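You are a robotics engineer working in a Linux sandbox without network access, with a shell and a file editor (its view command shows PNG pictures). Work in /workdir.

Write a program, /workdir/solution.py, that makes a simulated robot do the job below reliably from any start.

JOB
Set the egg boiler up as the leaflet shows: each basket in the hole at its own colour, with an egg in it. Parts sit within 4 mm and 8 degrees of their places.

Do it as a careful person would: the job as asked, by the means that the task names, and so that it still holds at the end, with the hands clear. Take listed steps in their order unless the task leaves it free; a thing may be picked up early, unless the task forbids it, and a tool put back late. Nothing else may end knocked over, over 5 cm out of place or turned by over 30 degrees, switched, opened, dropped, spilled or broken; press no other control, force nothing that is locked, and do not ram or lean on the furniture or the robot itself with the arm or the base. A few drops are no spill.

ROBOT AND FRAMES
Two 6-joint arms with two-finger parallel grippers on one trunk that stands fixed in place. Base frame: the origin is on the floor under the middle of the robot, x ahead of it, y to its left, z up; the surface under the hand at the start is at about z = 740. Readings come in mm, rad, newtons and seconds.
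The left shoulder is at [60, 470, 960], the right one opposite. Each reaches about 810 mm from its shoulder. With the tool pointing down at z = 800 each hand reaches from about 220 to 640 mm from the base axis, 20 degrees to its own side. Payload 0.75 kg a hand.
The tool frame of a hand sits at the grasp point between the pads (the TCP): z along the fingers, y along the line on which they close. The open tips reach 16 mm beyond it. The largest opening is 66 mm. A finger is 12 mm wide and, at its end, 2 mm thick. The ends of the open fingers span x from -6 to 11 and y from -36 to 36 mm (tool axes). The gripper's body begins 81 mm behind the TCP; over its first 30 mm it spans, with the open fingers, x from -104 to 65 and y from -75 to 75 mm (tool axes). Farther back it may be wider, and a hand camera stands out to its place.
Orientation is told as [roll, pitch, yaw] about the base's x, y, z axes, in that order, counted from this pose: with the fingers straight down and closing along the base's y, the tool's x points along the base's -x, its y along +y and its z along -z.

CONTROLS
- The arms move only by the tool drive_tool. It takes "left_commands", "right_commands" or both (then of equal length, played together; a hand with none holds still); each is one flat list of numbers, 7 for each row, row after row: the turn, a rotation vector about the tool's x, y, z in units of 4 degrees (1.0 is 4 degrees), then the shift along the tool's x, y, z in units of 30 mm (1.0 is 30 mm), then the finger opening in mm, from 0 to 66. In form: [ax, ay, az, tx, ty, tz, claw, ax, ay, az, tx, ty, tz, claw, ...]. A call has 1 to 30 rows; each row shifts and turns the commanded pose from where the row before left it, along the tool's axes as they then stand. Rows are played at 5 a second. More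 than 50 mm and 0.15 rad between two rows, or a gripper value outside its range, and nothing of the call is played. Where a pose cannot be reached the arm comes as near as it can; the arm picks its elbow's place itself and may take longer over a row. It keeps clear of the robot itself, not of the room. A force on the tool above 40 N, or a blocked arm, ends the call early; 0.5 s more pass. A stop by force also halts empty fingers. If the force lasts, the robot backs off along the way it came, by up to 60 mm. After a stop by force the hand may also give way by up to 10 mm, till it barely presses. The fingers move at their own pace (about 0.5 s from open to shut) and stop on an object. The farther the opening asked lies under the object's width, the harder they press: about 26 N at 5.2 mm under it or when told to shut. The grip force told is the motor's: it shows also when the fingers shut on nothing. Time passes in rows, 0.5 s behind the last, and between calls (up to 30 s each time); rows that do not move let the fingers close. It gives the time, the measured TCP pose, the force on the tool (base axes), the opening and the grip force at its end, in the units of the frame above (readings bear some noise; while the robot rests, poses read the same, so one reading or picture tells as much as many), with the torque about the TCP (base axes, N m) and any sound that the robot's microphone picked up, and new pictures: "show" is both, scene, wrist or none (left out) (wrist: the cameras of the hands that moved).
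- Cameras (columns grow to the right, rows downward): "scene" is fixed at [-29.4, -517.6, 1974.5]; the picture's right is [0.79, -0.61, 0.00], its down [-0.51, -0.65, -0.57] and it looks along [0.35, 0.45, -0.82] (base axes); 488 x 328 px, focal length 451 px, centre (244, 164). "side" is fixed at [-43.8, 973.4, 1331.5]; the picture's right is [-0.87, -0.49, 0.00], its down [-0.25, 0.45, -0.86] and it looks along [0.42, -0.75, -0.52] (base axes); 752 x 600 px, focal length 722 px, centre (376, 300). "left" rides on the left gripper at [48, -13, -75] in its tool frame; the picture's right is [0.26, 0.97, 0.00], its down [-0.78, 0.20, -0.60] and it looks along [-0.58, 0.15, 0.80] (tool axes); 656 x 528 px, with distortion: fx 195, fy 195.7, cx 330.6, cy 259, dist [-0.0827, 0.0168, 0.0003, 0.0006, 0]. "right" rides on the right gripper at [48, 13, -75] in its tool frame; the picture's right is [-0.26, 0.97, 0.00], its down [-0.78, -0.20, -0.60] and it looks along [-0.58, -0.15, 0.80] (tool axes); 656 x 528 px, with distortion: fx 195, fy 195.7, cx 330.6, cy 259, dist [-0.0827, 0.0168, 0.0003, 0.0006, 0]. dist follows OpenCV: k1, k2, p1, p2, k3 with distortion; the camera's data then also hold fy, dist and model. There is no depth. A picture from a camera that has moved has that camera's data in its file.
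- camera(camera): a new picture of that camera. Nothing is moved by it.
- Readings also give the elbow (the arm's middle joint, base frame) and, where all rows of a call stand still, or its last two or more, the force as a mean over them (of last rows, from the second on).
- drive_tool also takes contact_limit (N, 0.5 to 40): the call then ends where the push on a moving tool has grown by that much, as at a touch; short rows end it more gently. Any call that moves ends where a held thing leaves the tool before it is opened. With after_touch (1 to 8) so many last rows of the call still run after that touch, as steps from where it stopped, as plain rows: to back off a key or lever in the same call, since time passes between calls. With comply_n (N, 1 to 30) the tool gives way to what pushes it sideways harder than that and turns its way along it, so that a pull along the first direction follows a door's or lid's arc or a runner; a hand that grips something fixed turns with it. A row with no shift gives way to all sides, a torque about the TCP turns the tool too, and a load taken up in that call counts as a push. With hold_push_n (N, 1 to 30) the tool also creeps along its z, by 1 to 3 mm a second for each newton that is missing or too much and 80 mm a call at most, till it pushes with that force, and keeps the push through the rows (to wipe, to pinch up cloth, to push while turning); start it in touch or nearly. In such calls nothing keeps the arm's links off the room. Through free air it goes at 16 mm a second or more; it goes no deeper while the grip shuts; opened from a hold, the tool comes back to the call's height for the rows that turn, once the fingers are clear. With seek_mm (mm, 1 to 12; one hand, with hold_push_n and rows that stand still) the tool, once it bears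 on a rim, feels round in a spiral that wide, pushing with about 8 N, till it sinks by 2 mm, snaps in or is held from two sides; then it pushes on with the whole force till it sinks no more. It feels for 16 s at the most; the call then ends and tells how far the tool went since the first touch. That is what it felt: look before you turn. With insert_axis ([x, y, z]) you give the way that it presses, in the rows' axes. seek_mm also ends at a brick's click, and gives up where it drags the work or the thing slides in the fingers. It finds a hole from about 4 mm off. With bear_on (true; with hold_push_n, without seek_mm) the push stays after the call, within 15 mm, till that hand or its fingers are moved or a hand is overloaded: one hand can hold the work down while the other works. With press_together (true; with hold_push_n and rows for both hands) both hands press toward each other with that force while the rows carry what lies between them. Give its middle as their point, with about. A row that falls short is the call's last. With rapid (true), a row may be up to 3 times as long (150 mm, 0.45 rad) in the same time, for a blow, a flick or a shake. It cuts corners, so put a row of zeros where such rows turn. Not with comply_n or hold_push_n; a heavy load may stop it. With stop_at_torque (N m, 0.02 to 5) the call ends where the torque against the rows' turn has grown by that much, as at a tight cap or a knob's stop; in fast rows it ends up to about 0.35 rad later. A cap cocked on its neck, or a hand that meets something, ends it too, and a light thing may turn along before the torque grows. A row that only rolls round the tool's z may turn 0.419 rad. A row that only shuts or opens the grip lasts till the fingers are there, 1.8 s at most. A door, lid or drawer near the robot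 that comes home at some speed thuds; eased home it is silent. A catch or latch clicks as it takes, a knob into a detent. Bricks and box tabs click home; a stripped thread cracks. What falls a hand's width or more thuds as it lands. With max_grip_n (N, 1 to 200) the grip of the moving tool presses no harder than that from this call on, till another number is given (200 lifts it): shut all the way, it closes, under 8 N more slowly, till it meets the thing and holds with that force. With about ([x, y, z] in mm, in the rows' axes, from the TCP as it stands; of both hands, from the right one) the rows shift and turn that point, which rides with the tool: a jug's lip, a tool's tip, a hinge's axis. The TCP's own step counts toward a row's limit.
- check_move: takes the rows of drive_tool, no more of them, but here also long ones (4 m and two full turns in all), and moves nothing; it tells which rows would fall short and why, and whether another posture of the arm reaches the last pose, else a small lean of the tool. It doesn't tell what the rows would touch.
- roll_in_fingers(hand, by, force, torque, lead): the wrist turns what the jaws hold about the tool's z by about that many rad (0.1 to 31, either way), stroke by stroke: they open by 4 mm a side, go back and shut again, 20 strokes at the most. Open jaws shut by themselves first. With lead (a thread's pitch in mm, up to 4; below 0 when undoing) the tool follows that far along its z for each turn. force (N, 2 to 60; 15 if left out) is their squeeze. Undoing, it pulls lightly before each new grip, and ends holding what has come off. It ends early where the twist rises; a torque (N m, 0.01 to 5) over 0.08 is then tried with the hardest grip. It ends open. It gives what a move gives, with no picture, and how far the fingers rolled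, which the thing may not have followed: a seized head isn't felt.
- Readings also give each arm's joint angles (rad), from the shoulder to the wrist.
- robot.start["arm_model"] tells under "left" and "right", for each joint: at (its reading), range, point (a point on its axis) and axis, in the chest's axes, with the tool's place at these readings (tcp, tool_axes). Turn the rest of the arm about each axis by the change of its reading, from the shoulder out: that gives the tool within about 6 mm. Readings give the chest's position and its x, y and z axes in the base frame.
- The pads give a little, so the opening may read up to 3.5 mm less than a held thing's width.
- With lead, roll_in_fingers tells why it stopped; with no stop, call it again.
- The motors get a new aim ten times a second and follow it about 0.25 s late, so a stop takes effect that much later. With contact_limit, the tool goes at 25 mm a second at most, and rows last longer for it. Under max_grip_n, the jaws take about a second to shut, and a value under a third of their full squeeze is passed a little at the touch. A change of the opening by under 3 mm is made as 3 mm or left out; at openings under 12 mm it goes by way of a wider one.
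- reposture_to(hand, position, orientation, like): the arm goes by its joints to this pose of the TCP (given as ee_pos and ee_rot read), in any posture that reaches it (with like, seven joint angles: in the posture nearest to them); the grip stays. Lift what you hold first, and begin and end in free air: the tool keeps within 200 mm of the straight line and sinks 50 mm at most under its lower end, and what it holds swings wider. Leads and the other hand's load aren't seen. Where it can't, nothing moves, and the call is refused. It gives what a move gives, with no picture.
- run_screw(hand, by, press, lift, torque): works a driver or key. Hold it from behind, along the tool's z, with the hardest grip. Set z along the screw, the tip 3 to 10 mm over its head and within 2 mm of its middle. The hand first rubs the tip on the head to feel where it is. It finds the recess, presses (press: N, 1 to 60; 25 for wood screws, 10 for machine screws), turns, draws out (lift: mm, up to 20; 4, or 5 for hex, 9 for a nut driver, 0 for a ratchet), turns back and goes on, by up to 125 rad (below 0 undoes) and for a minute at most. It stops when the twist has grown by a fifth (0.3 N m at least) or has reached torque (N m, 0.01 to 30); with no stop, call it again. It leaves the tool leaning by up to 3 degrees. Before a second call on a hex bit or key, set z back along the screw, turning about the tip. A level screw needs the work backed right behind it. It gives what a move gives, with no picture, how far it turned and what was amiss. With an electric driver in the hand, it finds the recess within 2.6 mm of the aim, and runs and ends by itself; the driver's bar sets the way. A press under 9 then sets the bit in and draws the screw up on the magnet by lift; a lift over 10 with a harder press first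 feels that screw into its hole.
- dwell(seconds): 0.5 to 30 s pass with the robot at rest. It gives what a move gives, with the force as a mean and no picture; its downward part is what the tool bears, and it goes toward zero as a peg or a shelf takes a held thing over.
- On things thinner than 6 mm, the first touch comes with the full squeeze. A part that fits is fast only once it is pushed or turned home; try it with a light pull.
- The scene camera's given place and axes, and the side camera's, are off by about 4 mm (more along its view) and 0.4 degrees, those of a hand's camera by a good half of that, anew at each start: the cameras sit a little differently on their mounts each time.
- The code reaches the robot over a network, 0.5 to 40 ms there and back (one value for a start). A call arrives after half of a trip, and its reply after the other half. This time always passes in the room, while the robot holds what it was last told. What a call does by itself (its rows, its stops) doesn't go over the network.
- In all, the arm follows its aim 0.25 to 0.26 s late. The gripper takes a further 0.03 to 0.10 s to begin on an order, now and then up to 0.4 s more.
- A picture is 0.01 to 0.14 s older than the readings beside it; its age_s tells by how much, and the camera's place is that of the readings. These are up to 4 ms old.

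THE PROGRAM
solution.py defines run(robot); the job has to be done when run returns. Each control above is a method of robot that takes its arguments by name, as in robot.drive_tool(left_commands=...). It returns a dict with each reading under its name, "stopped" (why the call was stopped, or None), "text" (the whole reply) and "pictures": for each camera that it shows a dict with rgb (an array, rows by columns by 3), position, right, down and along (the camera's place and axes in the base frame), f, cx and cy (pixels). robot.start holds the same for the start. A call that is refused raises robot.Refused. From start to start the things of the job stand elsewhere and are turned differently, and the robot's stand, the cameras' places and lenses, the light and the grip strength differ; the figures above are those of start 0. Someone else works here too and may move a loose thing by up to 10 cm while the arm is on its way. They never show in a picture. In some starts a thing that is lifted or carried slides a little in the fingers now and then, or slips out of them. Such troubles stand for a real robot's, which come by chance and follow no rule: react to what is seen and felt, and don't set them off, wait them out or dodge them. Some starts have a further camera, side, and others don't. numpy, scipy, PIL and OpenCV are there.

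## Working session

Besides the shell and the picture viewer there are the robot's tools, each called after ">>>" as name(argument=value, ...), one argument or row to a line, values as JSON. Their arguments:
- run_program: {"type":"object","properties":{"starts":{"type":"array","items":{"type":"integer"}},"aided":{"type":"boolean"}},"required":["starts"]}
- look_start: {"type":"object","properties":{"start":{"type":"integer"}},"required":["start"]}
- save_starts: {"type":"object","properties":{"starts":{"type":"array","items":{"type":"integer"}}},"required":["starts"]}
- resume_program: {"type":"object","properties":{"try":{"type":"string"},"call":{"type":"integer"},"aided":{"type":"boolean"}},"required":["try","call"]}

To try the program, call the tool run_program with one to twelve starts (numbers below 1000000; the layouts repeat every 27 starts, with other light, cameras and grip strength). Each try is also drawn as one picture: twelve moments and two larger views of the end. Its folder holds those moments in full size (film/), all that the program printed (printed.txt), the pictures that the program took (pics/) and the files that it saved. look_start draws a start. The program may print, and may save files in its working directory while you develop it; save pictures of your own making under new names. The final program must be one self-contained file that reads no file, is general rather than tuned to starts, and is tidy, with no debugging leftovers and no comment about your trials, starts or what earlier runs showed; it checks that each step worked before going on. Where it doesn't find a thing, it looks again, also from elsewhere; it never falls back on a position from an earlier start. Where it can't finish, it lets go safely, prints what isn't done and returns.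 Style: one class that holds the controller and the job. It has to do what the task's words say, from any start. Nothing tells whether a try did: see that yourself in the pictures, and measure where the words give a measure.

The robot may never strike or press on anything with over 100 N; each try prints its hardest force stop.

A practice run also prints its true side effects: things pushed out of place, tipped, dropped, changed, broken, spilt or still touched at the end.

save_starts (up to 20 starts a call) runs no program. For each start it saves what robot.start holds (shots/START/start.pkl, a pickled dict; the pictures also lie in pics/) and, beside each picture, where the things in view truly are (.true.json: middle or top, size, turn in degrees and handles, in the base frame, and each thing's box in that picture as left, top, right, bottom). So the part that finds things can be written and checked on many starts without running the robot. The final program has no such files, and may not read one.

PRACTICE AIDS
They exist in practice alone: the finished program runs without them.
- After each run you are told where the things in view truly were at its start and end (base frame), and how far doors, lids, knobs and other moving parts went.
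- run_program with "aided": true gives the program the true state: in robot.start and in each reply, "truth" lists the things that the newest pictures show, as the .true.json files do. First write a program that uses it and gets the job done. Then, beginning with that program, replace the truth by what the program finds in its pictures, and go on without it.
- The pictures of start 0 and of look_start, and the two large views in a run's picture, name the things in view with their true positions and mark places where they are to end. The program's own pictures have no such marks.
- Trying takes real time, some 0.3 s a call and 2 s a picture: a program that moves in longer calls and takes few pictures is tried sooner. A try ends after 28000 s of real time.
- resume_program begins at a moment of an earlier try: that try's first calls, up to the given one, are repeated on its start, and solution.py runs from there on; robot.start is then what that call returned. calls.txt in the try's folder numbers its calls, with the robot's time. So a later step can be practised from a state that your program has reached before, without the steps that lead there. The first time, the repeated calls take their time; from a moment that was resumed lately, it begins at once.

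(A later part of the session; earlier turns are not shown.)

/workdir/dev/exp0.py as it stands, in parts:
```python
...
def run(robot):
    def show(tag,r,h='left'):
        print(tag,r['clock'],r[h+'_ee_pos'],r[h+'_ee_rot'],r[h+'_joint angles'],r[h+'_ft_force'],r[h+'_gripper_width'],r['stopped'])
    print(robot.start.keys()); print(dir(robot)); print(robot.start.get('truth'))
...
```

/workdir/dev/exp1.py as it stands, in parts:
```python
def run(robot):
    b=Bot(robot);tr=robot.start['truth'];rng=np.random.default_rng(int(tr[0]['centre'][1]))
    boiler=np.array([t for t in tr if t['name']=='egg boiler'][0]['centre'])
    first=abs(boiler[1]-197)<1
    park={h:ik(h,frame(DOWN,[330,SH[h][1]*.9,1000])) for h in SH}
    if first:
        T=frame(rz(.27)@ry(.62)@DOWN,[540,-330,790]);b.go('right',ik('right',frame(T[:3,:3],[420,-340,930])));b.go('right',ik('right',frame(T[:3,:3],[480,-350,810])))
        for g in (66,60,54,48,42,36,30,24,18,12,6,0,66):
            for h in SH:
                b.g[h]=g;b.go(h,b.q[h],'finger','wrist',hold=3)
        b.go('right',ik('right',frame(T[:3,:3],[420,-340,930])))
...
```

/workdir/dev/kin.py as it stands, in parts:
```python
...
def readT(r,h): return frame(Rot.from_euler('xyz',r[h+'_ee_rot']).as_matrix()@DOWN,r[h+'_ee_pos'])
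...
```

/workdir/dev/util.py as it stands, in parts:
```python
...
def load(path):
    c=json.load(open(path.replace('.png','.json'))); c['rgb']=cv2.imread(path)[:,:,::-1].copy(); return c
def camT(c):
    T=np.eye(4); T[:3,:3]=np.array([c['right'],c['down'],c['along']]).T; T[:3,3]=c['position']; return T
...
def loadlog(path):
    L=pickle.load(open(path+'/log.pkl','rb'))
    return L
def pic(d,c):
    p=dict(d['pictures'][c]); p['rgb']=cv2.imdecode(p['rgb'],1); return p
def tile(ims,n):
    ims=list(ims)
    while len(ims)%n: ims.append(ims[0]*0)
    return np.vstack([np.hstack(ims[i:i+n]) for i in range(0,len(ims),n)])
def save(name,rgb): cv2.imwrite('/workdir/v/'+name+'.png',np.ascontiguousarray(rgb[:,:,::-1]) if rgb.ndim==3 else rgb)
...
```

View /workdir/v/a.png

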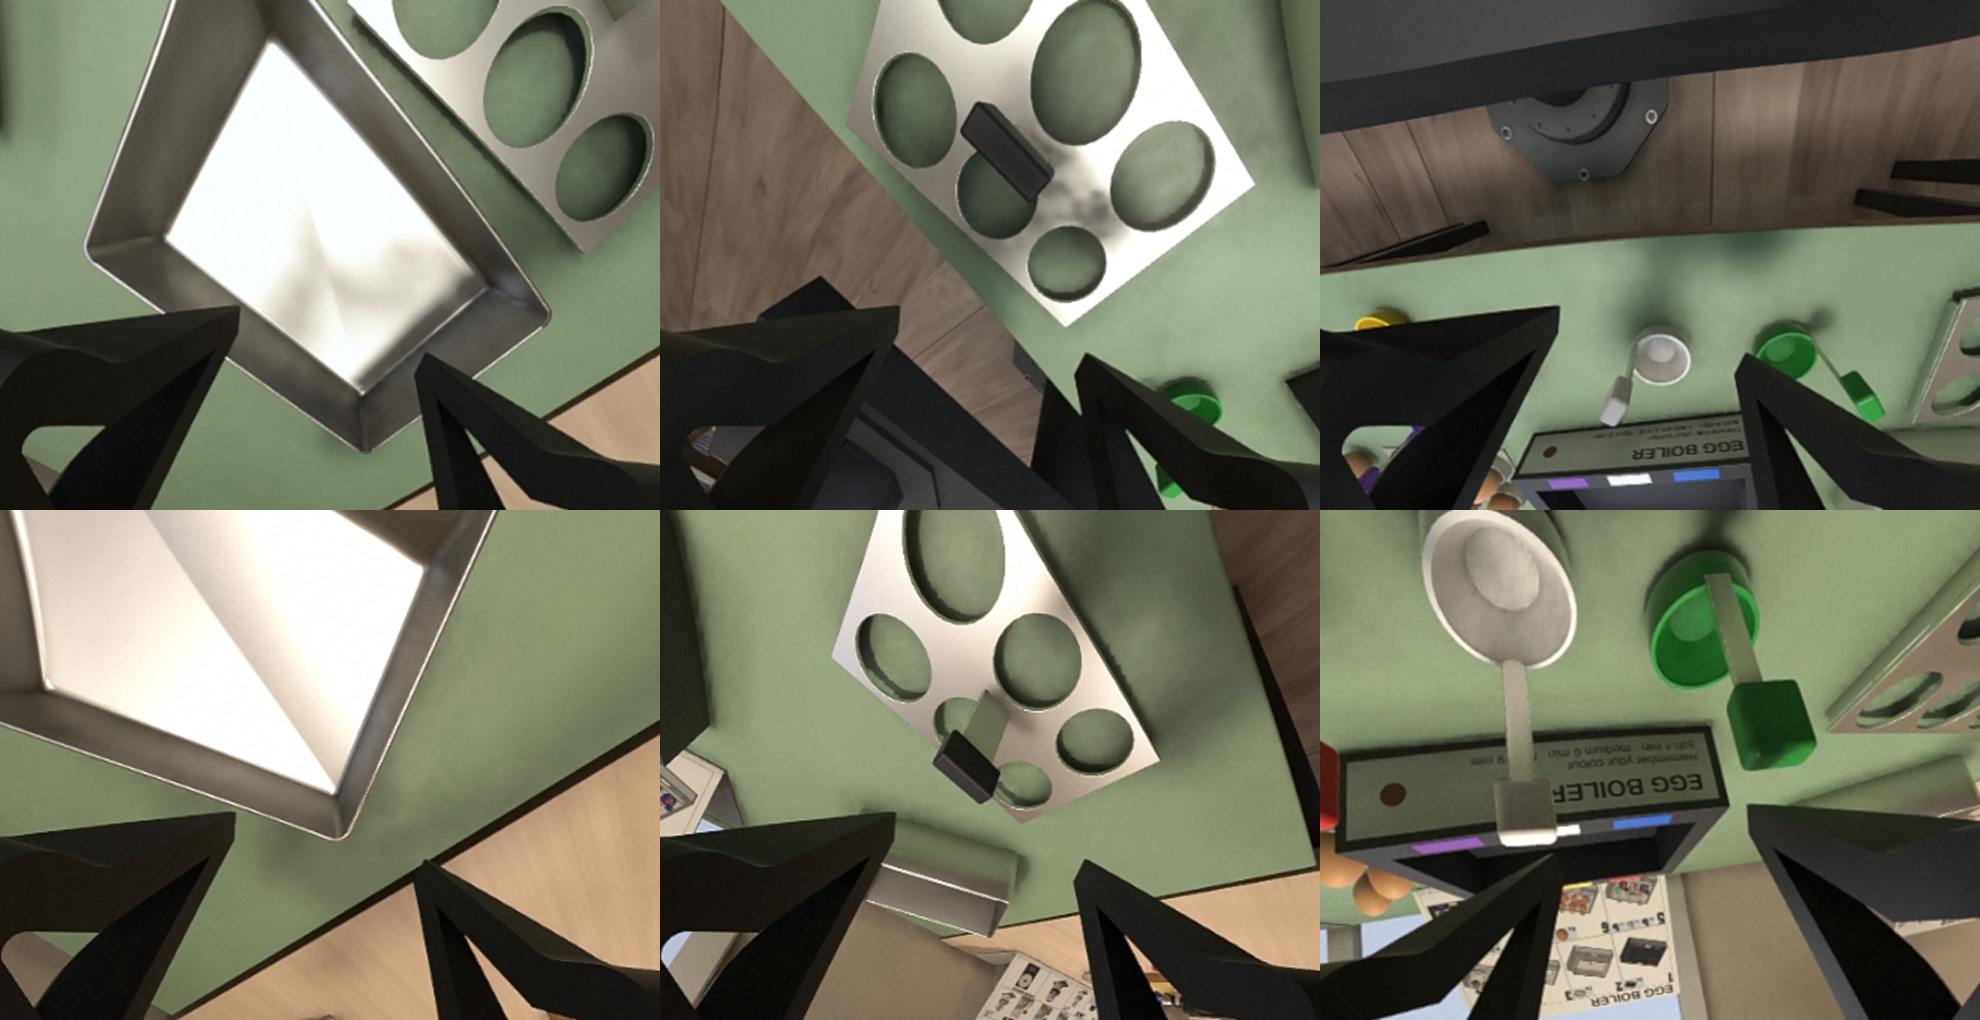

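```bash
cd /workdir; mkdir -p src
cat > src/10_geometry.py <<'E'
"""Sets up the egg boiler: pan, rack, six baskets at their colours, an egg in each.

Lengths are in mm and angles in rad. A pose is a 4 x 4 matrix; the frame of a part
has its origin in the middle of its foot and z up.
"""
from types import SimpleNamespace as Record

import cv2
import numpy as np
from scipy.spatial import ConvexHull
from scipy.spatial.transform import Rotation

TABLE = 740.0
UP = np.array([0.0, 0.0, 1.0])
DOWN = np.diag([-1.0, 1.0, -1.0])
DEG = np.pi / 180

HANDS = ("left", "right")
SHOULDER = {"left": np.array([60.0, 470.0, 960.0]), "right": np.array([60.0, -470.0, 960.0])}
JOINT_SIGN = {"left": np.array([-1.0, 1, 1, -1, 1, -1]), "right": np.ones(6)}
UPPER_ARM, FOREARM, HAND = np.array([59.55, 0.0, 300.0]), 300.0, 199.75
JOINT_LOW = np.array([-2.0, -1.2, 0.40, -1.75, 0.22, -2.93])
JOINT_HIGH = np.array([2.0, 1.17, 2.9, 1.75, 2.10, 2.93])


# ------------------------------------------------------------------ poses and kinematics

def unit(v):
    return v / np.maximum(np.linalg.norm(v, axis=-1, keepdims=True), 1e-9)


def turn(axis, angle):
    """Rotation matrices about the x, y or z axis (0, 1, 2), for one angle or many."""
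    angle = np.asarray(angle, float)
    i, j = (axis + 1) % 3, (axis + 2) % 3
    R = np.zeros(angle.shape + (3, 3))
    R[..., axis, axis] = 1
    R[..., i, i] = R[..., j, j] = np.cos(angle)
    R[..., j, i] = np.sin(angle)
    R[..., i, j] = -np.sin(angle)
    return R


def pose(R=np.eye(3), p=(0.0, 0.0, 0.0)):
    p = np.asarray(p, float)
    T = np.zeros(np.broadcast_shapes(R.shape[:-2], p.shape[:-1]) + (4, 4))
    T[..., :3, :3], T[..., :3, 3], T[..., 3, 3] = R, p, 1
    return T


def standing(x, y, yaw=0.0, z=TABLE):
    return pose(turn(2, yaw), np.stack(np.broadcast_arrays(x, y, z), -1))


def inverse(T):
    R = np.swapaxes(T[..., :3, :3], -1, -2)
    return pose(R, -(R @ T[..., :3, 3:])[..., 0])


def apply(T, points):
    return points @ np.swapaxes(T[..., :3, :3], -1, -2) + T[..., None, :3, 3]


def spot(T, point):
    return T[..., :3, :3] @ np.asarray(point, float) + T[..., :3, 3]


def shifted(T, offset):
    return pose(T[..., :3, :3], T[..., :3, 3] + offset)


def nudged(T, step):
    """T shifted by step[:3] and turned about its own origin by step[3:], in its parent's axes."""
    return pose(Rotation.from_rotvec(step[3:]).as_matrix() @ T[:3, :3], T[:3, 3] + step[:3])


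def difference(A, B):
    """The step that nudges B into A."""
    return np.r_[A[:3, 3] - B[:3, 3], Rotation.from_matrix(A[:3, :3] @ B[:3, :3].T).as_rotvec()]


def yaw_of(T):
    return np.arctan2(T[1, 0] - T[0, 1], T[0, 0] + T[1, 1])


def tilt_of(T):
    return np.arccos(np.clip(T[..., 2, 2], -1, 1))


def arm_chain(hand, q):
    """Tool pose, joint axes and points on these axes, for one posture or many."""
    waist = turn(2, q[..., 0])
    fore = waist @ turn(1, q[..., 1] + q[..., 2])
    rolled = fore @ turn(2, q[..., 3])
    tool = rolled @ turn(1, q[..., 4]) @ turn(2, q[..., 5])
    elbow = SHOULDER[hand] + waist @ turn(1, q[..., 1]) @ UPPER_ARM
    wrist = elbow + FOREARM * fore[..., 2]
    shoulder = np.broadcast_to(SHOULDER[hand], elbow.shape)
    axes = np.stack([waist[..., 2], waist[..., 1], waist[..., 1], fore[..., 2], rolled[..., 1], tool[..., 2]], -2)
    points = np.stack([shoulder, shoulder, elbow, wrist, wrist, wrist], -2)
    return pose(tool, wrist + HAND * tool[..., 2]), axes, points


def forward(hand, q):
    return arm_chain(hand, q)[0]


def jacobian(hand, q):
    T, axes, points = arm_chain(hand, q)
    return np.vstack([np.cross(axes, T[:3, 3] - points).T, axes.T])


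def backward(hand, T):
    """Elbow-up joint angles for one tool pose or many; beyond reach the arm is straight."""
    w = T[..., :3, 3] - HAND * T[..., :3, 2] - SHOULDER[hand]
    length, kink = np.linalg.norm(UPPER_ARM), np.arctan2(UPPER_ARM[0], UPPER_ARM[2])
    bend = np.arccos(np.clip(((w * w).sum(-1) - length ** 2 - FOREARM ** 2) / (2 * length * FOREARM), -1, 1))
    waist = np.arctan2(w[..., 1], w[..., 0])
    lift = (np.arctan2(np.hypot(w[..., 0], w[..., 1]), w[..., 2])
            - np.arctan2(FOREARM * np.sin(bend), length + FOREARM * np.cos(bend)))
    M = np.swapaxes(turn(2, waist) @ turn(1, lift + bend), -1, -2) @ T[..., :3, :3]
    return np.stack([waist, lift - kink, bend + kink, np.arctan2(M[..., 1, 2], M[..., 0, 2]),
                     tilt_of(M), np.arctan2(M[..., 2, 1], -M[..., 2, 0])], -1)


def joint_margin(q):
    return np.minimum(q - JOINT_LOW, JOINT_HIGH - q).min(-1)


E
cat > src/20_shapes.py <<'E'
# ------------------------------------------------------------------ shapes

def ring(radius, z, x=0.0, y=0.0, n=32):
    a = np.arange(n) * 2 * np.pi / n
    return np.c_[x + radius * np.cos(a), y + radius * np.sin(a), np.full(n, z)]


def oblong(hx, hy, z, x=0.0, y=0.0, radius=0.0):
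    """Corners of a level rectangle, counter-clockwise, rounded by radius."""
    corners = []
    for k, (sx, sy) in enumerate(((1, 1), (-1, 1), (-1, -1), (1, -1))):
        for a in (k + np.linspace(0, 1, 4 if radius else 1)) * np.pi / 2:
            corners.append([x + sx * (hx - radius) + radius * np.cos(a), y + sy * (hy - radius) + radius * np.sin(a), z])
    return np.array(corners)


def block(hx, hy, z0, z1, x=0.0, y=0.0, radius=0.0):
    levels = [(0.0, 1.0), (0.3, 0.3), (1.0, 0.0)] if radius else [(0.0, 0.0)]
    return np.vstack([oblong(hx - inset * radius, hy - inset * radius, z, x, y, (1 - inset) * radius)
                      for rise, inset in levels for z in (z0 + rise * radius, z1 - rise * radius)])


def edge_pieces(starts, ends, outward, face_a, face_b, colour, step=6.0):
    """Cuts edges into short pieces. A piece shows when just one of its two faces does."""
    counts = np.ceil(np.linalg.norm(ends - starts, axis=1) / step).astype(int)
    i = np.repeat(np.arange(len(starts)), counts)
    span = (ends - starts)[i] / counts[i, None]
    middle = starts[i] + span * (np.concatenate([np.arange(n) for n in counts]) + 0.5)[:, None]
    return Record(middle=middle, span=span, outward=unit(outward)[i], face_a=face_a[i], face_b=face_b[i], colour=colour)


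def solid(points, colour=None, mouth=None):
    """A convex body. With a colour its outline is looked for; mouth is the half size of an open top."""
    hull = ConvexHull(points)
    planes, face = np.unique(np.round(hull.equations, 5), axis=0, return_inverse=True)
    face = face.ravel()
    i, k = np.nonzero((hull.neighbors > np.arange(len(face))[:, None]) & (face[hull.neighbors] != face[:, None]))
    a, b = planes[face[i]], planes[face[hull.neighbors[i, k]]]
    edges = edge_pieces(points[hull.simplices[i, (k + 1) % 3]], points[hull.simplices[i, (k + 2) % 3]],
                        (a + b)[:, :3], a, b, colour)
    low, high = points.min(0), points.max(0)
    return Record(planes=planes, edges=edges, mouth=mouth, centre=(low + high) / 2, half=(high - low) / 2)


def drawn(loop, colour, hole=False):
    """The border of a flat patch, or of a hole in one, counter-clockwise as seen."""
    ends = np.roll(loop, -1, 0)
    normal = unit(np.cross(loop, ends).sum(0))
    face = np.tile(np.r_[normal, -normal @ loop[0]], (len(loop), 1))
    never = np.tile([0.0, 0.0, 0.0, -1.0], (len(loop), 1))
    return edge_pieces(loop, ends, np.cross(ends - loop, normal) * (-1 if hole else 1), face, never, colour)


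def shape(solids, patches=()):
    return Record(solids=solids, edges=[s.edges for s in solids if s.edges.colour] + list(patches))


SEATS = {"red": (-1, 1), "yellow": (0, 1), "green": (1, 1), "blue": (-1, -1), "white": (0, -1), "purple": (1, -1)}
HOLE_X, HOLE_Y = 64.0, 34.0
CUP_X, CUP_Y = 66.0, 33.0


def boiler_shape():
    marks = [drawn(oblong(20, 7, 68.2, HOLE_X * i, 86.5 * j), colour) for colour, (i, j) in SEATS.items()]
    label = oblong(117, 27, 96.2, 0, 34)[:, [0, 2, 1]] * [1, -1, 1]
    return shape([solid(block(125, 96, 0, 68), "black", mouth=(108, 76))], marks + [drawn(label, "black", hole=True), drawn(oblong(108,76,68),"black",hole=True)])


def pan_shape():
    rim = oblong(106, 73.5, 70, radius=5)
    return shape([solid(np.vstack([oblong(101, 68.5, 0, radius=5), rim]), "steel", mouth=(105, 72.5))],
                 [drawn(rim, "steel"), drawn(oblong(97, 64.5, 1.5), "steel")])


def rack_shape():
    holes = [drawn(ring(26.5, 14, HOLE_X * i, HOLE_Y * j), "steel", hole=True) for i, j in SEATS.values()]
    return shape([solid(block(98, 65.5, 0, 14)), solid(block(12, 1.5, 14, 74),"steel"), solid(block(18, 6, 74, 92, radius=2), "black")],
                 holes + [drawn(oblong(98, 65.5, 14), "steel")])


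def basket_shape(colour):
    cup = np.vstack([ring(r, z) for r, z in ((17, 0), (22.5, 4), (24.7, 10), (25, 22))])
    return shape([solid(cup, colour, mouth=(25, 25)), solid(block(5, 1, 18, 80, y=25),"steel"),
                  solid(block(11, 5, 78, 102, y=30, radius=2), colour)], [drawn(ring(25,22),colour),drawn(ring(23,22),colour,hole=True)])


def egg_shape():
    t = np.linspace(0.08, np.pi - 0.08, 19)
    return shape([solid(np.vstack([ring(21.4 * np.sin(a) * (1 + 0.1 * np.cos(a)), 28 - 28 * np.cos(a), n=28) for a in t]), "egg")])


def flat_shape():
    cups = [solid(np.vstack([ring(r, z, CUP_X * i, CUP_Y * j, 24) for r, z in ((29, 2), (25, 19))]),"white", mouth=(25, 25))
            for i, j in SEATS.values()]
    return shape([solid(block(98, 64, 0, 2), "white")] + cups)


def leaflet_shape():
    sheet = np.array([[-210, -96, 0], [210, -96, 0], [210, 40, 265], [-210, 40, 265.0]])
    return shape([solid(np.vstack([sheet, oblong(210, 96, 0)]))], [drawn(sheet, "paper")])


E
cat > src/30_image.py <<'E'
# ------------------------------------------------------------------ pictures

TABLE_RGB = np.array([132.0, 156.0, 122.0])
HUES = {"red": (0, 12, 0.45), "egg": (27, 9, 0.3), "yellow": (50, 8, 0.45), "green": (133, 22, 0.45),
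        "blue": (218, 16, 0.4), "purple": (272, 18, 0.3)}


def project(lens, camera, points):
    """Pixel places of points, and whether each lies in the picture."""
    local = (points - camera[:3, 3]) @ camera[:3, :3]
    depth = np.maximum(local[..., 2], 1.0)
    x, y = local[..., 0] / depth, local[..., 1] / depth
    k1, k2, p1, p2, k3 = lens.dist
    r2 = x * x + y * y
    gain = 1 + r2 * (k1 + r2 * (k2 + r2 * k3))
    u = lens.fx * (x * gain + 2 * p1 * x * y + p2 * (r2 + 2 * x * x)) + lens.cx - 0.5
    v = lens.fy * (y * gain + p1 * (r2 + 2 * y * y) + 2 * p2 * x * y) + lens.cy - 0.5
    return np.stack([u, v], -1), (local[..., 2] > 10) & (u > 3) & (u < lens.width - 4) & (v > 3) & (v < lens.height - 4)


def sample(image, pixels):
    grid = np.clip(pixels, -1e3, 1e4).astype(np.float32).reshape(len(pixels), -1, 2)
    values = cv2.remap(image, grid, None, cv2.INTER_LINEAR, borderMode=cv2.BORDER_REPLICATE)
    return values.reshape(pixels.shape[:-1] + image.shape[2:])


def ramp(value, low, high):
    return np.clip((value - low) / (high - low), 0, 1)


def colour_maps(rgb):
    """For each colour, how much each pixel of a white-balanced picture looks like it (0 to 1)."""
    hue, saturation, value = cv2.split(cv2.cvtColor(rgb, cv2.COLOR_RGB2HSV))

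    def tinted(centre, width, least):
        off = np.abs((hue - centre + 180) % 360 - 180)
        return ramp(off, width + 6, width) * ramp(saturation, least * 0.7, least * 1.1) * ramp(value, 15, 35)

    maps = {name: tinted(*spec) for name, spec in HUES.items()}
    maps["table"] = tinted(105, 28, 0.12) * ramp(saturation, 0.5, 0.38) * ramp(value, 35, 60)
    plain = ramp(saturation, 0.4, 0.28) * (1 - maps["table"])
    maps["steel"] = plain * ramp(value, 25, 50)
    maps["white"] = maps["paper"] = plain * ramp(value, 70, 110)
    maps["black"] = np.maximum(ramp(value, 60, 40), plain * ramp(value, 125, 85))
    return maps


def hidden_by(body, T, eye, points, margin):
    """Which points a convex body at pose T, grown by margin, hides from the eye."""
    start = (eye - T[:3, 3]) @ T[:3, :3]
    rays = (points - eye) @ T[:3, :3]
    length = np.linalg.norm(rays, axis=1)
    rays = rays / length[:, None]
    ahead = body.centre - start
    along = np.clip(rays @ ahead, 0, length)
    near = np.linalg.norm(ahead - rays * along[:, None], axis=1) < np.linalg.norm(body.half) + margin
    hidden = np.zeros(len(points), bool)
    if near.any():
        rays, length = rays[near], length[near]
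        slope = rays @ body.planes[:, :3].T + 1e-12
        reach = (margin - body.planes[:, :3] @ start - body.planes[:, 3]) / slope
        enter = np.where(slope < 0, reach, 0).max(1)
        leave = np.where(slope > 0, reach, np.inf).min(1)
        blocked = (enter < leave) & (enter < length - 1)
        if body.mouth:
            entry = start + rays * enter[:, None] - body.centre
            through_mouth = (entry[:, 2] > body.half[2] + margin - 0.01) & (np.abs(entry[:, :2]) < body.mouth).all(1)
            blocked &= ~(through_mouth & (leave > length - 2))
        hidden[near] = blocked
    return hidden


def showing(edges, T, eye):
    """Which pieces of an edge set are turned so that they make an edge for the eye."""
    local = np.r_[(eye - T[:3, 3]) @ T[:3, :3], 1.0]
    return (edges.face_a @ local > 0) != (edges.face_b @ local > 0)


def edge_candidates(view, pixels, normals, colours, reach, keep=4):
    """Offsets along the normals at which the picture has an edge, and how well each suits."""
    steps = np.arange(-reach - 2, reach + 2.25, 0.5)
    line = pixels[:, None] + normals[:, None] * steps[:, None]
    aside = normals[:, None, ::-1] * [1, -1]
    profile = sum(sample(view.tone, line + k * aside) for k in (-1, 0, 1)) / 3
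    slope = np.linalg.norm(profile[:, 2:] - profile[:, :-2], axis=2)
    own = np.zeros(line.shape[:2])
    for colour in set(colours):
        own[colours == colour] = sample(view.maps[colour], line[colours == colour])
    before, here, after = slope[:, 2:-4], slope[:, 3:-3], slope[:, 4:-2]
    quality = ((here >= before) & (here > after)) * here ** 2 / (here ** 2 + 0.4 ** 2)
    quality *= (0.15 + 0.85 * own[:, :-8]) * (1 - 0.7 * own[:, 8:])
    offset = steps[4:-4] + 0.25 * np.clip((after - before) / np.maximum(2 * here - before - after, 1e-6), -1, 1)
    best = np.argsort(-quality, axis=1)[:, :keep]
    return np.take_along_axis(offset, best, 1), np.take_along_axis(quality, best, 1)


E
cat > dev/ba.py <<'E'
import sys,glob
exec(''.join(open(f).read() for f in sorted(glob.glob('/workdir/src/[123]0_*.py'))))
from util import loadlog,pic,tile,save,camT,pickle,plane
import kin
np.set_printoptions(precision=2,suppress=True,linewidth=200)
BC=['red','yellow','green','blue','white','purple']
def shapes():
    S={'boiler':boiler_shape(),'pan':pan_shape(),'rack':rack_shape(),'egg':egg_shape(),'flat':flat_shape(),'leaflet':leaflet_shape()}
    for c in BC: S[c]=basket_shape(c)
    return S
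def things(tr):
    out=[];nb=0
    for t in tr:
        k={'egg boiler':'boiler','water pan':'pan','basket rack':'rack','egg basket':'basket','brown egg':'egg','egg flat':'flat','leaflet':'leaflet'}.get(t['name'])
        if not k: continue
        T=standing(*t['centre'][:2],t['yaw']*DEG,t['foot_top_z'][0])
        if k=='basket': k=BC[nb];nb+=1;T=T@pose(p=[0,-5,0])
        out.append([k,T])
    return out
def mkview(p):
    rgb=p['rgb'].astype(np.float32);H,W=rgb.shape[:2]
    lens=Record(fx=p['f'],fy=p.get('fy',p['f']),cx=p['cx'],cy=p['cy'],dist=p.get('dist',np.zeros(5)),width=W,height=455 if 'dist' in p else H)
    cam=camT(p);cam[:3,:3]=Rotation.from_matrix(cam[:3,:3]).as_matrix()
    g=np.stack(np.meshgrid(np.arange(260,760,12.),np.arange(-400,700,12.),[TABLE]),-1).reshape(-1,3)
    uv,ok=project(lens,cam,g);c=sample(rgb,uv[ok]);c=c[(c[:,1]>1.04*(c[:,0]+c[:,2])/2)&(c[:,1]>50)]
    rgb=cv2.GaussianBlur(rgb*(TABLE_RGB/np.median(c,0)).astype(np.float32),(0,0),.6)
    return Record(lens=lens,camera=cam,tone=np.sqrt(rgb+4),maps=colour_maps(rgb),rgb=rgb)
FING=[solid(np.array([[x,s*y,z] for x0,x1,z,t in ((-3,7,16.5,2),(-18,29,-52,22),(-18,29,-75,22)) for x in (x0,x1) for y in (0,t)])) for s in (-1,1)]
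def collect(view,cam,TH,S,occ):
    eye=cam[:3,3];R=[]
    for i,(k,T) in enumerate(TH):
        for j,e in enumerate(S[k].edges):
            m=showing(e,T,eye)
            R.append((apply(T,e.middle[m]),e.span[m]@T[:3,:3].T,e.outward[m]@T[:3,:3].T,np.full(m.sum(),i),np.full(m.sum(),j),np.full(m.sum(),e.colour),e.middle[m]))
    P,Sp,O,I,Jx,C,Lc=[np.concatenate(x) for x in zip(*R)]
    uv,ok=project(view.lens,cam,P)
    for i,(k,T) in enumerate(TH):
        for b in S[k].solids:
            m=ok&(I!=i);ok[m]&=~hidden_by(b,T,eye,P[m],1.5)
            m=ok&(I==i);ok[m]&=~hidden_by(b,T,eye,P[m],-.3)
    for b,T in occ: ok[ok]&=~hidden_by(b,T,eye,P[ok],1.5)
    P,Sp,O,I,Jx,C,Lc,uv=[x[ok] for x in (P,Sp,O,I,Jx,C,Lc,uv)]
    D=np.stack([(project(view.lens,cam,P+d*.01)[0]-uv)/.01 for d in np.eye(3)],-1)
    t=(D@Sp[:,:,None])[...,0];ln=np.linalg.norm(t,axis=1);n=unit(t)[:,::-1]*[1,-1]
    g=(n[:,None]@D)[:,0];s=np.sign((g*O).sum(1))[:,None];n=n*s;g=g*s
    return Record(P=P,I=I,J=Jx,C=C,L=Lc,uv=uv,n=n,g=g,w=np.minimum(1,ln/5))
def soft(off,q,pred,sig):
    e=off-pred[:,None];k=q*np.exp(-.5*(e/sig)**2);tot=k.sum(1)
    return (k*off).sum(1)/(tot+1e-12),tot/(tot+.15)
def fitcam(view,cam,TH,S,occf,reaches=(24,8,4)):
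    for reach in reaches:
        E=collect(view,cam,TH,S,occf(cam));off,q=edge_candidates(view,E.uv,E.n,E.C,reach)
        J=-np.c_[E.g,np.cross(E.P-cam[:3,3],E.g)];x=np.zeros(6)
        for sig in np.geomspace(reach*.6,max(.8,reach/8),10):
            z,w=soft(off,q,J@x,sig);W=w*E.w/sig**2
            A=J.T@(J*W[:,None]);x=np.linalg.solve(A+np.diag([1/4.]*3+[1/.05**2]*3)*(1 if reach>10 else .1),J.T@(W*z))
        E.z=z-J@x;E.q=w;cam=nudged(cam,x)
    return cam,E,A
def draw(view,E,sc=2):
    im=cv2.resize(np.clip(view.rgb,0,255).astype(np.uint8),None,fx=sc,fy=sc,interpolation=cv2.INTER_CUBIC)
    for u,q in zip(E.uv,E.q): cv2.circle(im,tuple(int(x) for x in (u+.5)*sc),1,(0,255,255) if q>.5 else (255,0,255),-1)
    return im
def dataset(run):
    L=loadlog('/workdir/runs/'+run);tr=list(L[0][3]['truth'])
    tr+=[x for t,h,q,d in L for x in d['truth'] if x['name']=='leaflet'][:1]
    return L,things(tr)
def occfor(d,h):
    M=inverse(camT(d['pictures'][h]))@kin.readT(d,h);g=d[h+'_gripper_width']
    return lambda cam:[(b,cam@M@pose(p=[0,s*g/2,0])) for b,s in zip(FING,(-1,1))]
E
cd dev; cat > ba1.py <<'E'
from ba import *
import time
S=shapes();ims=[];res={}
for run in ('005_start0','005_start21','005_start4'):
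    L,TH=dataset(run);t0=time.time()
    for i,(t,h,q,d) in enumerate(L):
        if t!='cal': continue
        v=mkview(pic(d,h));cam,E,A=fitcam(v,v.camera,TH,S,occfor(d,h),(24,12,6,4))
        res[run,i]=cam
        if i%12==0:
            M=inverse(v.camera)@kin.readT(d,h)
            print(run,i,h,difference(cam@M,v.camera@M)*[1,1,1,57.3,57.3,57.3],len(E.q),'%.2f'%E.q.mean())
        if run=='005_start0' and i in (91,102,164,140): ims.append(draw(v,E,1.5)[:690])
    print(time.time()-t0)
pickle.dump(res,open('cams.pkl','wb'));save('a',tile(ims,2))
E
python3 ba1.py
```

```text
005_start0 84 left [14.6   2.25  8.58 -2.99 -2.24  2.13] 1339 0.60
005_start0 96 left [ 1.38  3.56 -1.51 -2.03  3.91  2.04] 1613 0.62
005_start0 108 left [ 0.53  5.03  1.53 -1.28  3.8   1.49] 950 0.63
005_start0 120 left [ 1.24 -1.83 -1.28 -2.47  1.02  2.8 ] 695 0.65
005_start0 132 left [-1.3   4.13  7.91 -3.53  0.3  -0.53] 1561 0.54
005_start0 156 right [-2.81  2.    0.92  0.58  0.25 -4.08] 1246 0.59
005_start0 168 right [-0.44 -0.04 -0.49  0.65 -0.64 -3.95] 1683 0.62
005_start0 180 right [ 7.4  -4.94  4.35 -1.93  2.06 -1.58] 812 0.32
19.515876054763794
005_start21 12 left [-3.09 -1.82 -1.82 -1.02 -0.26  1.94] 989 0.60
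005_start21 24 left [ 0.02 -2.63 -0.96 -1.16  0.23  2.15] 1221 0.59
005_start21 36 left [-3.28 -0.93 -4.3  -0.99 -1.17  1.72] 546 0.68
005_start21 48 left [-1.31 -0.66  0.65 -1.7  -0.41  1.93] 1145 0.64
005_start21 60 left [-2.06  0.64 -3.29 -2.09  0.2   0.96] 511 0.56
005_start21 72 left [-1.67 -1.01  0.89 -0.33 -1.68  1.96] 560 0.69
005_start21 84 right [ 3.49  7.12  0.18 -0.39 -4.24  2.47] 468 0.51
005_start21 96 right [ 0.88  8.   -3.06  0.74 -4.49  0.72] 877 0.56
005_start21 108 right [-1.65 12.14 -3.88  1.14 -3.99  0.84] 1446 0.59
25.814779043197632
005_start4 12 left [-1.6  -1.78 -2.41 -2.57  0.57  1.38] 1767 0.56
005_start4 24 left [ 1.02  1.74 -1.2  -2.08  1.11  1.12] 808 0.52
005_start4 36 left [-4.23  2.83 -5.69 -2.39  0.46  1.75] 346 0.63
005_start4 48 left [ 2.53 -0.98  4.82 -2.3   1.02  1.78] 1389 0.48
005_start4 60 left [ 6.14  3.73  1.68 -2.57 -0.33  2.16] 1886 0.56
005_start4 72 left [ 1.11  0.24 -3.02 -3.1   0.29  1.32] 1799 0.54
005_start4 84 right [ 1.63  1.29  1.69  2.29  1.45 -2.9 ] 933 0.52
005_start4 96 right [-2.08  2.28 -2.84  2.05  0.5  -3.11] 1777 0.55
005_start4 108 right [-2.13 -2.09 -3.23  2.9  -0.42 -2.28] 663 0.55
26.380452871322632
```

View /workdir/v/a.png

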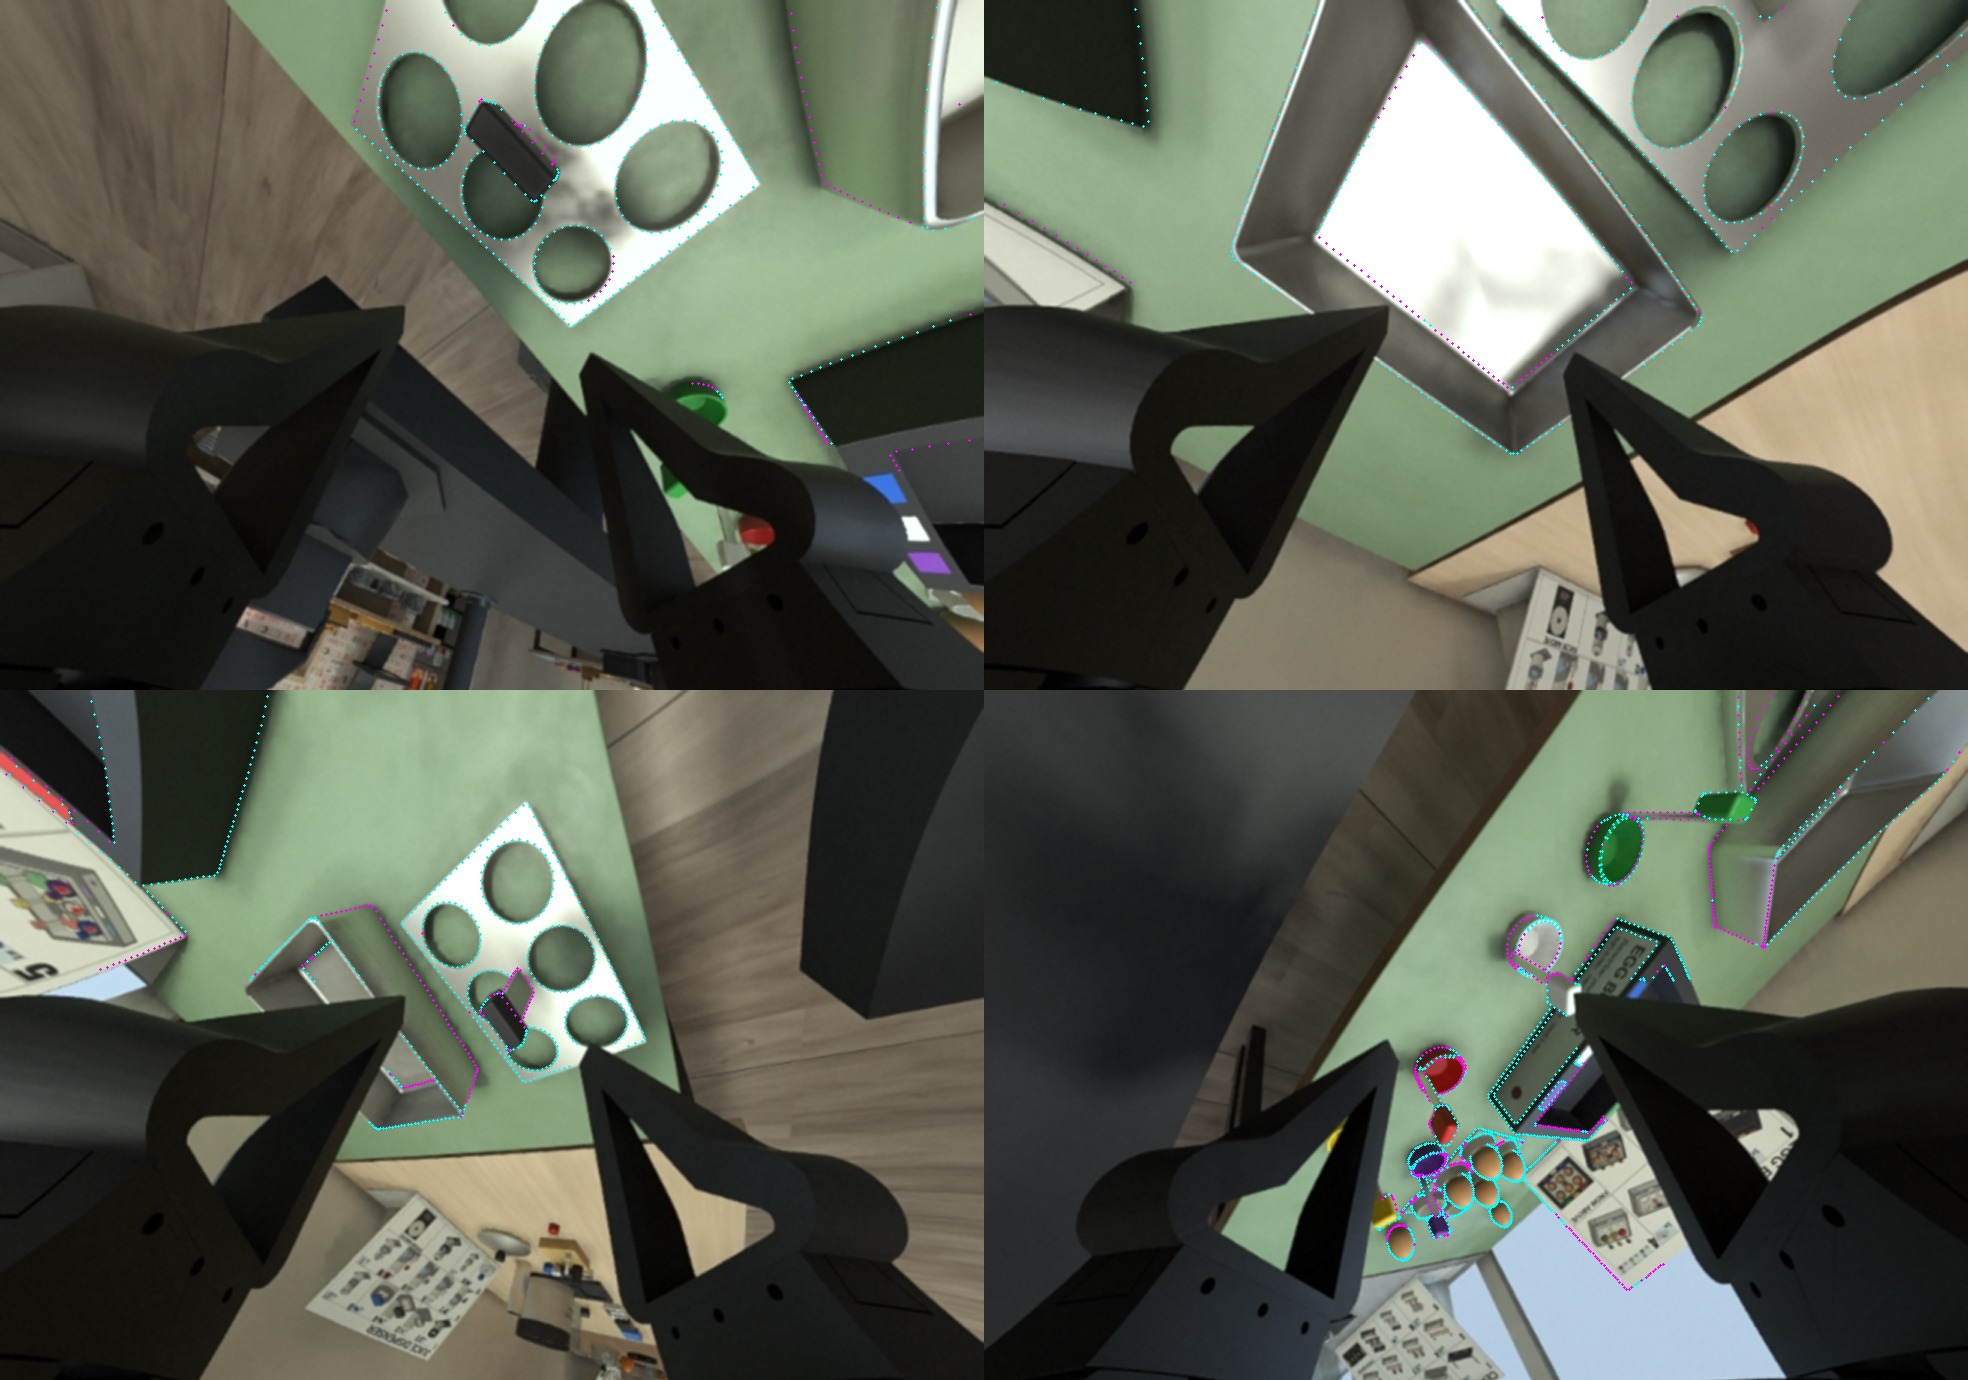

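```bash
cd /workdir/dev; cat > ba2.py <<'E'
from ba import *
S=shapes();res=pickle.load(open('cams.pkl','rb'))
runs=('005_start0','005_start21','005_start4');D={r:dataset(r) for r in runs}
key=lambda k:'basket' if k in BC else k
idx={};n=0;box={};NP=9
for k in S:
    for j,e in enumerate(S[k].edges):
        if (key(k),j) not in idx:
            idx[key(k),j]=n;n+=NP;P=np.vstack([e.middle+e.span/2,e.middle-e.span/2]);box[key(k),j]=((P.max(0)+P.min(0))/2,(P.max(0)-P.min(0))/2)
ns=n
for r in runs:
    for i in range(len(D[r][1])): idx[r,i]=n;n+=4
def basis(Lc,b):
    u=(Lc-b[0])/np.where(b[1]>.01,b[1],1e9);B=np.zeros((len(Lc),3,NP))
    for a in range(3): B[:,a,a]=1;B[:,a,3+a]=u[:,a]
    B[:,:2,6]=u[:,:2]*u[:,2:];B[:,:2,7]=u[:,:2]*(u[:,2:]**2)*(b[1][2]>27)*(b[1][2]<29);B[:,1,8]=u[:,2]*(b[1][2]>29)
    return B
X=np.zeros(n);prior=np.r_[np.full(ns,1/3.**2),np.tile([1/.3**2,1/.3**2,1/.02**2,1/(.3*DEG)**2],(n-ns)//4)]*30
for r in runs:
    for i,(k,T) in enumerate(D[r][1]):
        if T[2,3]>741: prior[idx[r,i]+2]=30
for it in range(5):
    A=np.diag(prior);b=-prior*X;back=[];qs={}
    for r in runs:
        L,TH=D[r]
        for i,(t,h,q,d) in enumerate(L):
            if t!='cal': continue
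            v=mkview(pic(d,h));cam,E,_=fitcam(v,res[r,i],TH,S,occfor(d,h),(4,));res[r,i]=cam
            res['q',r,i]=E.q.mean();res['A',r,i]=_
            if E.q.mean()<.45: continue
            sig=[2.5,2,1.5,1,1][it];off,qq=edge_candidates(v,E.uv,E.n,E.C,6);z,w=soft(off,qq,np.zeros(len(off)),sig);W=w*E.w
            Jc=-np.c_[E.g,np.cross(E.P-cam[:3,3],E.g)];J=np.zeros((len(z),n))
            for o,(k,T) in enumerate(TH):
                m=E.I==o
                if not m.any(): continue
                a=idx[r,o];J[m,a:a+3]=E.g[m];J[m,a+3]=np.cross(E.P[m]-T[:3,3],E.g[m])[:,2]
                for j in set(E.J[m]):
                    mm=m&(E.J==j);a=idx[key(k),j];J[mm,a:a+NP]=((E.g[mm]@T[:3,:3])[:,None]@basis(E.L[mm],box[key(k),j]))[:,0]
                    qs.setdefault((key(k),j),[]).append(w[mm].mean())
            Ac=np.linalg.inv(Jc.T@(Jc*W[:,None])+np.eye(6)*1e-3);Bc=Jc.T@(J*W[:,None])
            A+=J.T@(J*W[:,None])-Bc.T@Ac@Bc;b+=J.T@(W*z)-Bc.T@Ac@Jc.T@(W*z)
    x=np.linalg.solve(A,b);X+=x;print(it,np.abs(x).max(),len(qs))
    for k in S:
        for j,e in enumerate(S[k].edges): a=idx[key(k),j];e.middle=e.middle+basis(e.middle,box[key(k),j])@x[a:a+NP]
    for r in runs:
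        for o,th in enumerate(D[r][1]): a=idx[r,o];th[1]=nudged(th[1],np.r_[x[a:a+3],0,0,x[a+3]])
for (k,j),bx in box.items():
    a=idx[k,j];print(k,j,'c',bx[0]+X[a:a+3],'h',bx[1]+X[a+3:a+6],'tap',X[a+6:a+9],'q %.2f'%np.mean(qs.get((k,j),0)))
print([th[1][2,3].round(2) for th in D[runs[0]][1]])
pickle.dump(res,open('cams2.pkl','wb'));pickle.dump({r:D[r][1] for r in runs},open('things2.pkl','wb'))
E
time python3 ba2.py
```

```text
0 3.9762034589357547 35
1 1.138815497355998 35
2 0.9164937842665783 35
3 0.599790821545422 35
4 0.5273354430707778 35
boiler 0 c [ 0.43 -0.19 34.57] h [124.63  95.52  32.71] tap [0.16 0.   0.05] q 0.75
boiler 1 c [-62.56  86.01  68.24] h [20.44  7.7   0.  ] tap [0. 0. 0.] q 0.78
boiler 2 c [ 0.55 85.84 68.23] h [20.54  7.59  0.  ] tap [0. 0. 0.] q 0.78
boiler 3 c [63.48 85.9  68.37] h [20.26  7.61  0.  ] tap [0. 0. 0.] q 0.75
boiler 4 c [-62.52 -86.06  68.25] h [20.23  7.28  0.  ] tap [0. 0. 0.] q 0.81
boiler 5 c [  0.5  -86.04  68.11] h [20.43  7.39  0.  ] tap [-0.  0.  0.] q 0.83
boiler 6 c [ 63.49 -86.07  68.24] h [20.23  7.28  0.  ] tap [0. 0. 0.] q 0.77
boiler 7 c [  0.38 -96.1   34.34] h [117.8    0.    26.48] tap [0. 0. 0.] q 0.66
boiler 8 c [ 0.43 -0.16 67.12] h [106.78  74.25   0.  ] tap [0. 0. 0.] q 0.50
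pan 0 c [ 0.5   0.13 33.94] h [105.46  73.02  34.84] tap [-0.56  0.   -0.33] q 0.54
pan 1 c [ 0.52 -0.19 68.82] h [104.89  72.47   0.  ] tap [0. 0. 0.] q 0.73
pan 2 c [0.1  0.18 2.95] h [97.49 65.4   0.  ] tap [0. 0. 0.] q 0.54
rack 0 c [-0.19  0.04 44.45] h [11.74  1.75 29.55] tap [ 0.07  0.   -0.07] q 0.42
rack 1 c [-0.12  0.06 80.91] h [17.69  5.71 11.02] tap [0.07 0.   0.  ] q 0.78
rack 2 c [-63.23  34.28  14.75] h [25.58 25.71  0.  ] tap [-0.  0.  0.] q 0.76
rack 3 c [-0.14 34.17 14.89] h [25.64 25.7   0.  ] tap [-0.  0.  0.] q 0.77
rack 4 c [62.92 34.13 14.9 ] h [25.72 25.67  0.  ] tap [-0.  0.  0.] q 0.76
rack 5 c [-63.26 -33.95  14.79] h [25.62 25.64  0.  ] tap [-0.  0.  0.] q 0.76
rack 6 c [ -0.19 -33.99  14.87] h [25.66 25.7   0.  ] tap [-0.  0.  0.] q 0.77
rack 7 c [ 62.81 -34.05  14.91] h [25.67 25.69  0.  ] tap [-0.  0.  0.] q 0.76
rack 8 c [-0.32  0.26 15.27] h [98.15 65.55  0.  ] tap [0. 0. 0.] q 0.76
egg 0 c [ 0.05 -0.18 28.4 ] h [21.18 21.3  27.3 ] tap [-1.33  1.53  0.  ] q 0.74
flat 0 c [ 0.18 -0.01  3.17] h [97.08 63.12  0.61] tap [-0.07  0.    0.  ] q 0.65
flat 1 c [-66.43  32.86  10.06] h [28.9  26.92  7.01] tap [0.01 0.   0.  ] q 0.51
flat 2 c [ 0.06 31.99 11.16] h [28.34 27.62  6.94] tap [-0.33  0.    0.  ] q 0.54
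flat 3 c [66.09 32.77 10.65] h [28.07 27.9   6.94] tap [-0.65  0.    0.  ] q 0.60
flat 4 c [-66.06 -33.47  10.65] h [28.15 29.15  8.56] tap [0.4 0.  0. ] q 0.52
flat 5 c [  0.08 -33.48  10.94] h [27.22 29.46  8.32] tap [0.47 0.   0.  ] q 0.55
flat 6 c [ 65.97 -33.29   9.98] h [27.77 29.4   7.2 ] tap [0.5 0.  0. ] q 0.59
leaflet 0 c [ -0.16 -22.97 133.19] h [210.57  70.91 128.4 ] tap [0.1  0.   2.32] q 0.75
basket 0 c [0.1  0.09 7.99] h [24.33 24.26 12.32] tap [0.27 0.   0.  ] q 0.66
basket 1 c [ 0.1  24.49 47.86] h [ 4.8   1.14 29.52] tap [-0.06  0.   -0.3 ] q 0.47
basket 2 c [ 0.09 29.   88.87] h [10.55  5.66 12.6 ] tap [0.01 0.   0.  ] q 0.76
basket 3 c [ 0.1   0.3  20.27] h [24.86 24.73  0.  ] tap [0. 0. 0.] q 0.75
basket 4 c [ 0.12  0.36 21.07] h [22.74 22.67  0.  ] tap [0. 0. 0.] q 0.44
[np.float64(740.0), np.float64(740.0), np.float64(740.0), np.float64(740.0), np.float64(740.0), np.float64(740.0), np.float64(740.0), np.float64(740.0), np.float64(740.0), np.float64(743.87), np.float64(743.98), np.float64(740.0), np.float64(743.87), np.float64(743.82), np.float64(740.0), np.float64(740.0), np.float64(740.0)]
real	3m26.515s
user	6m12.146s
sys	0m1.045s
```

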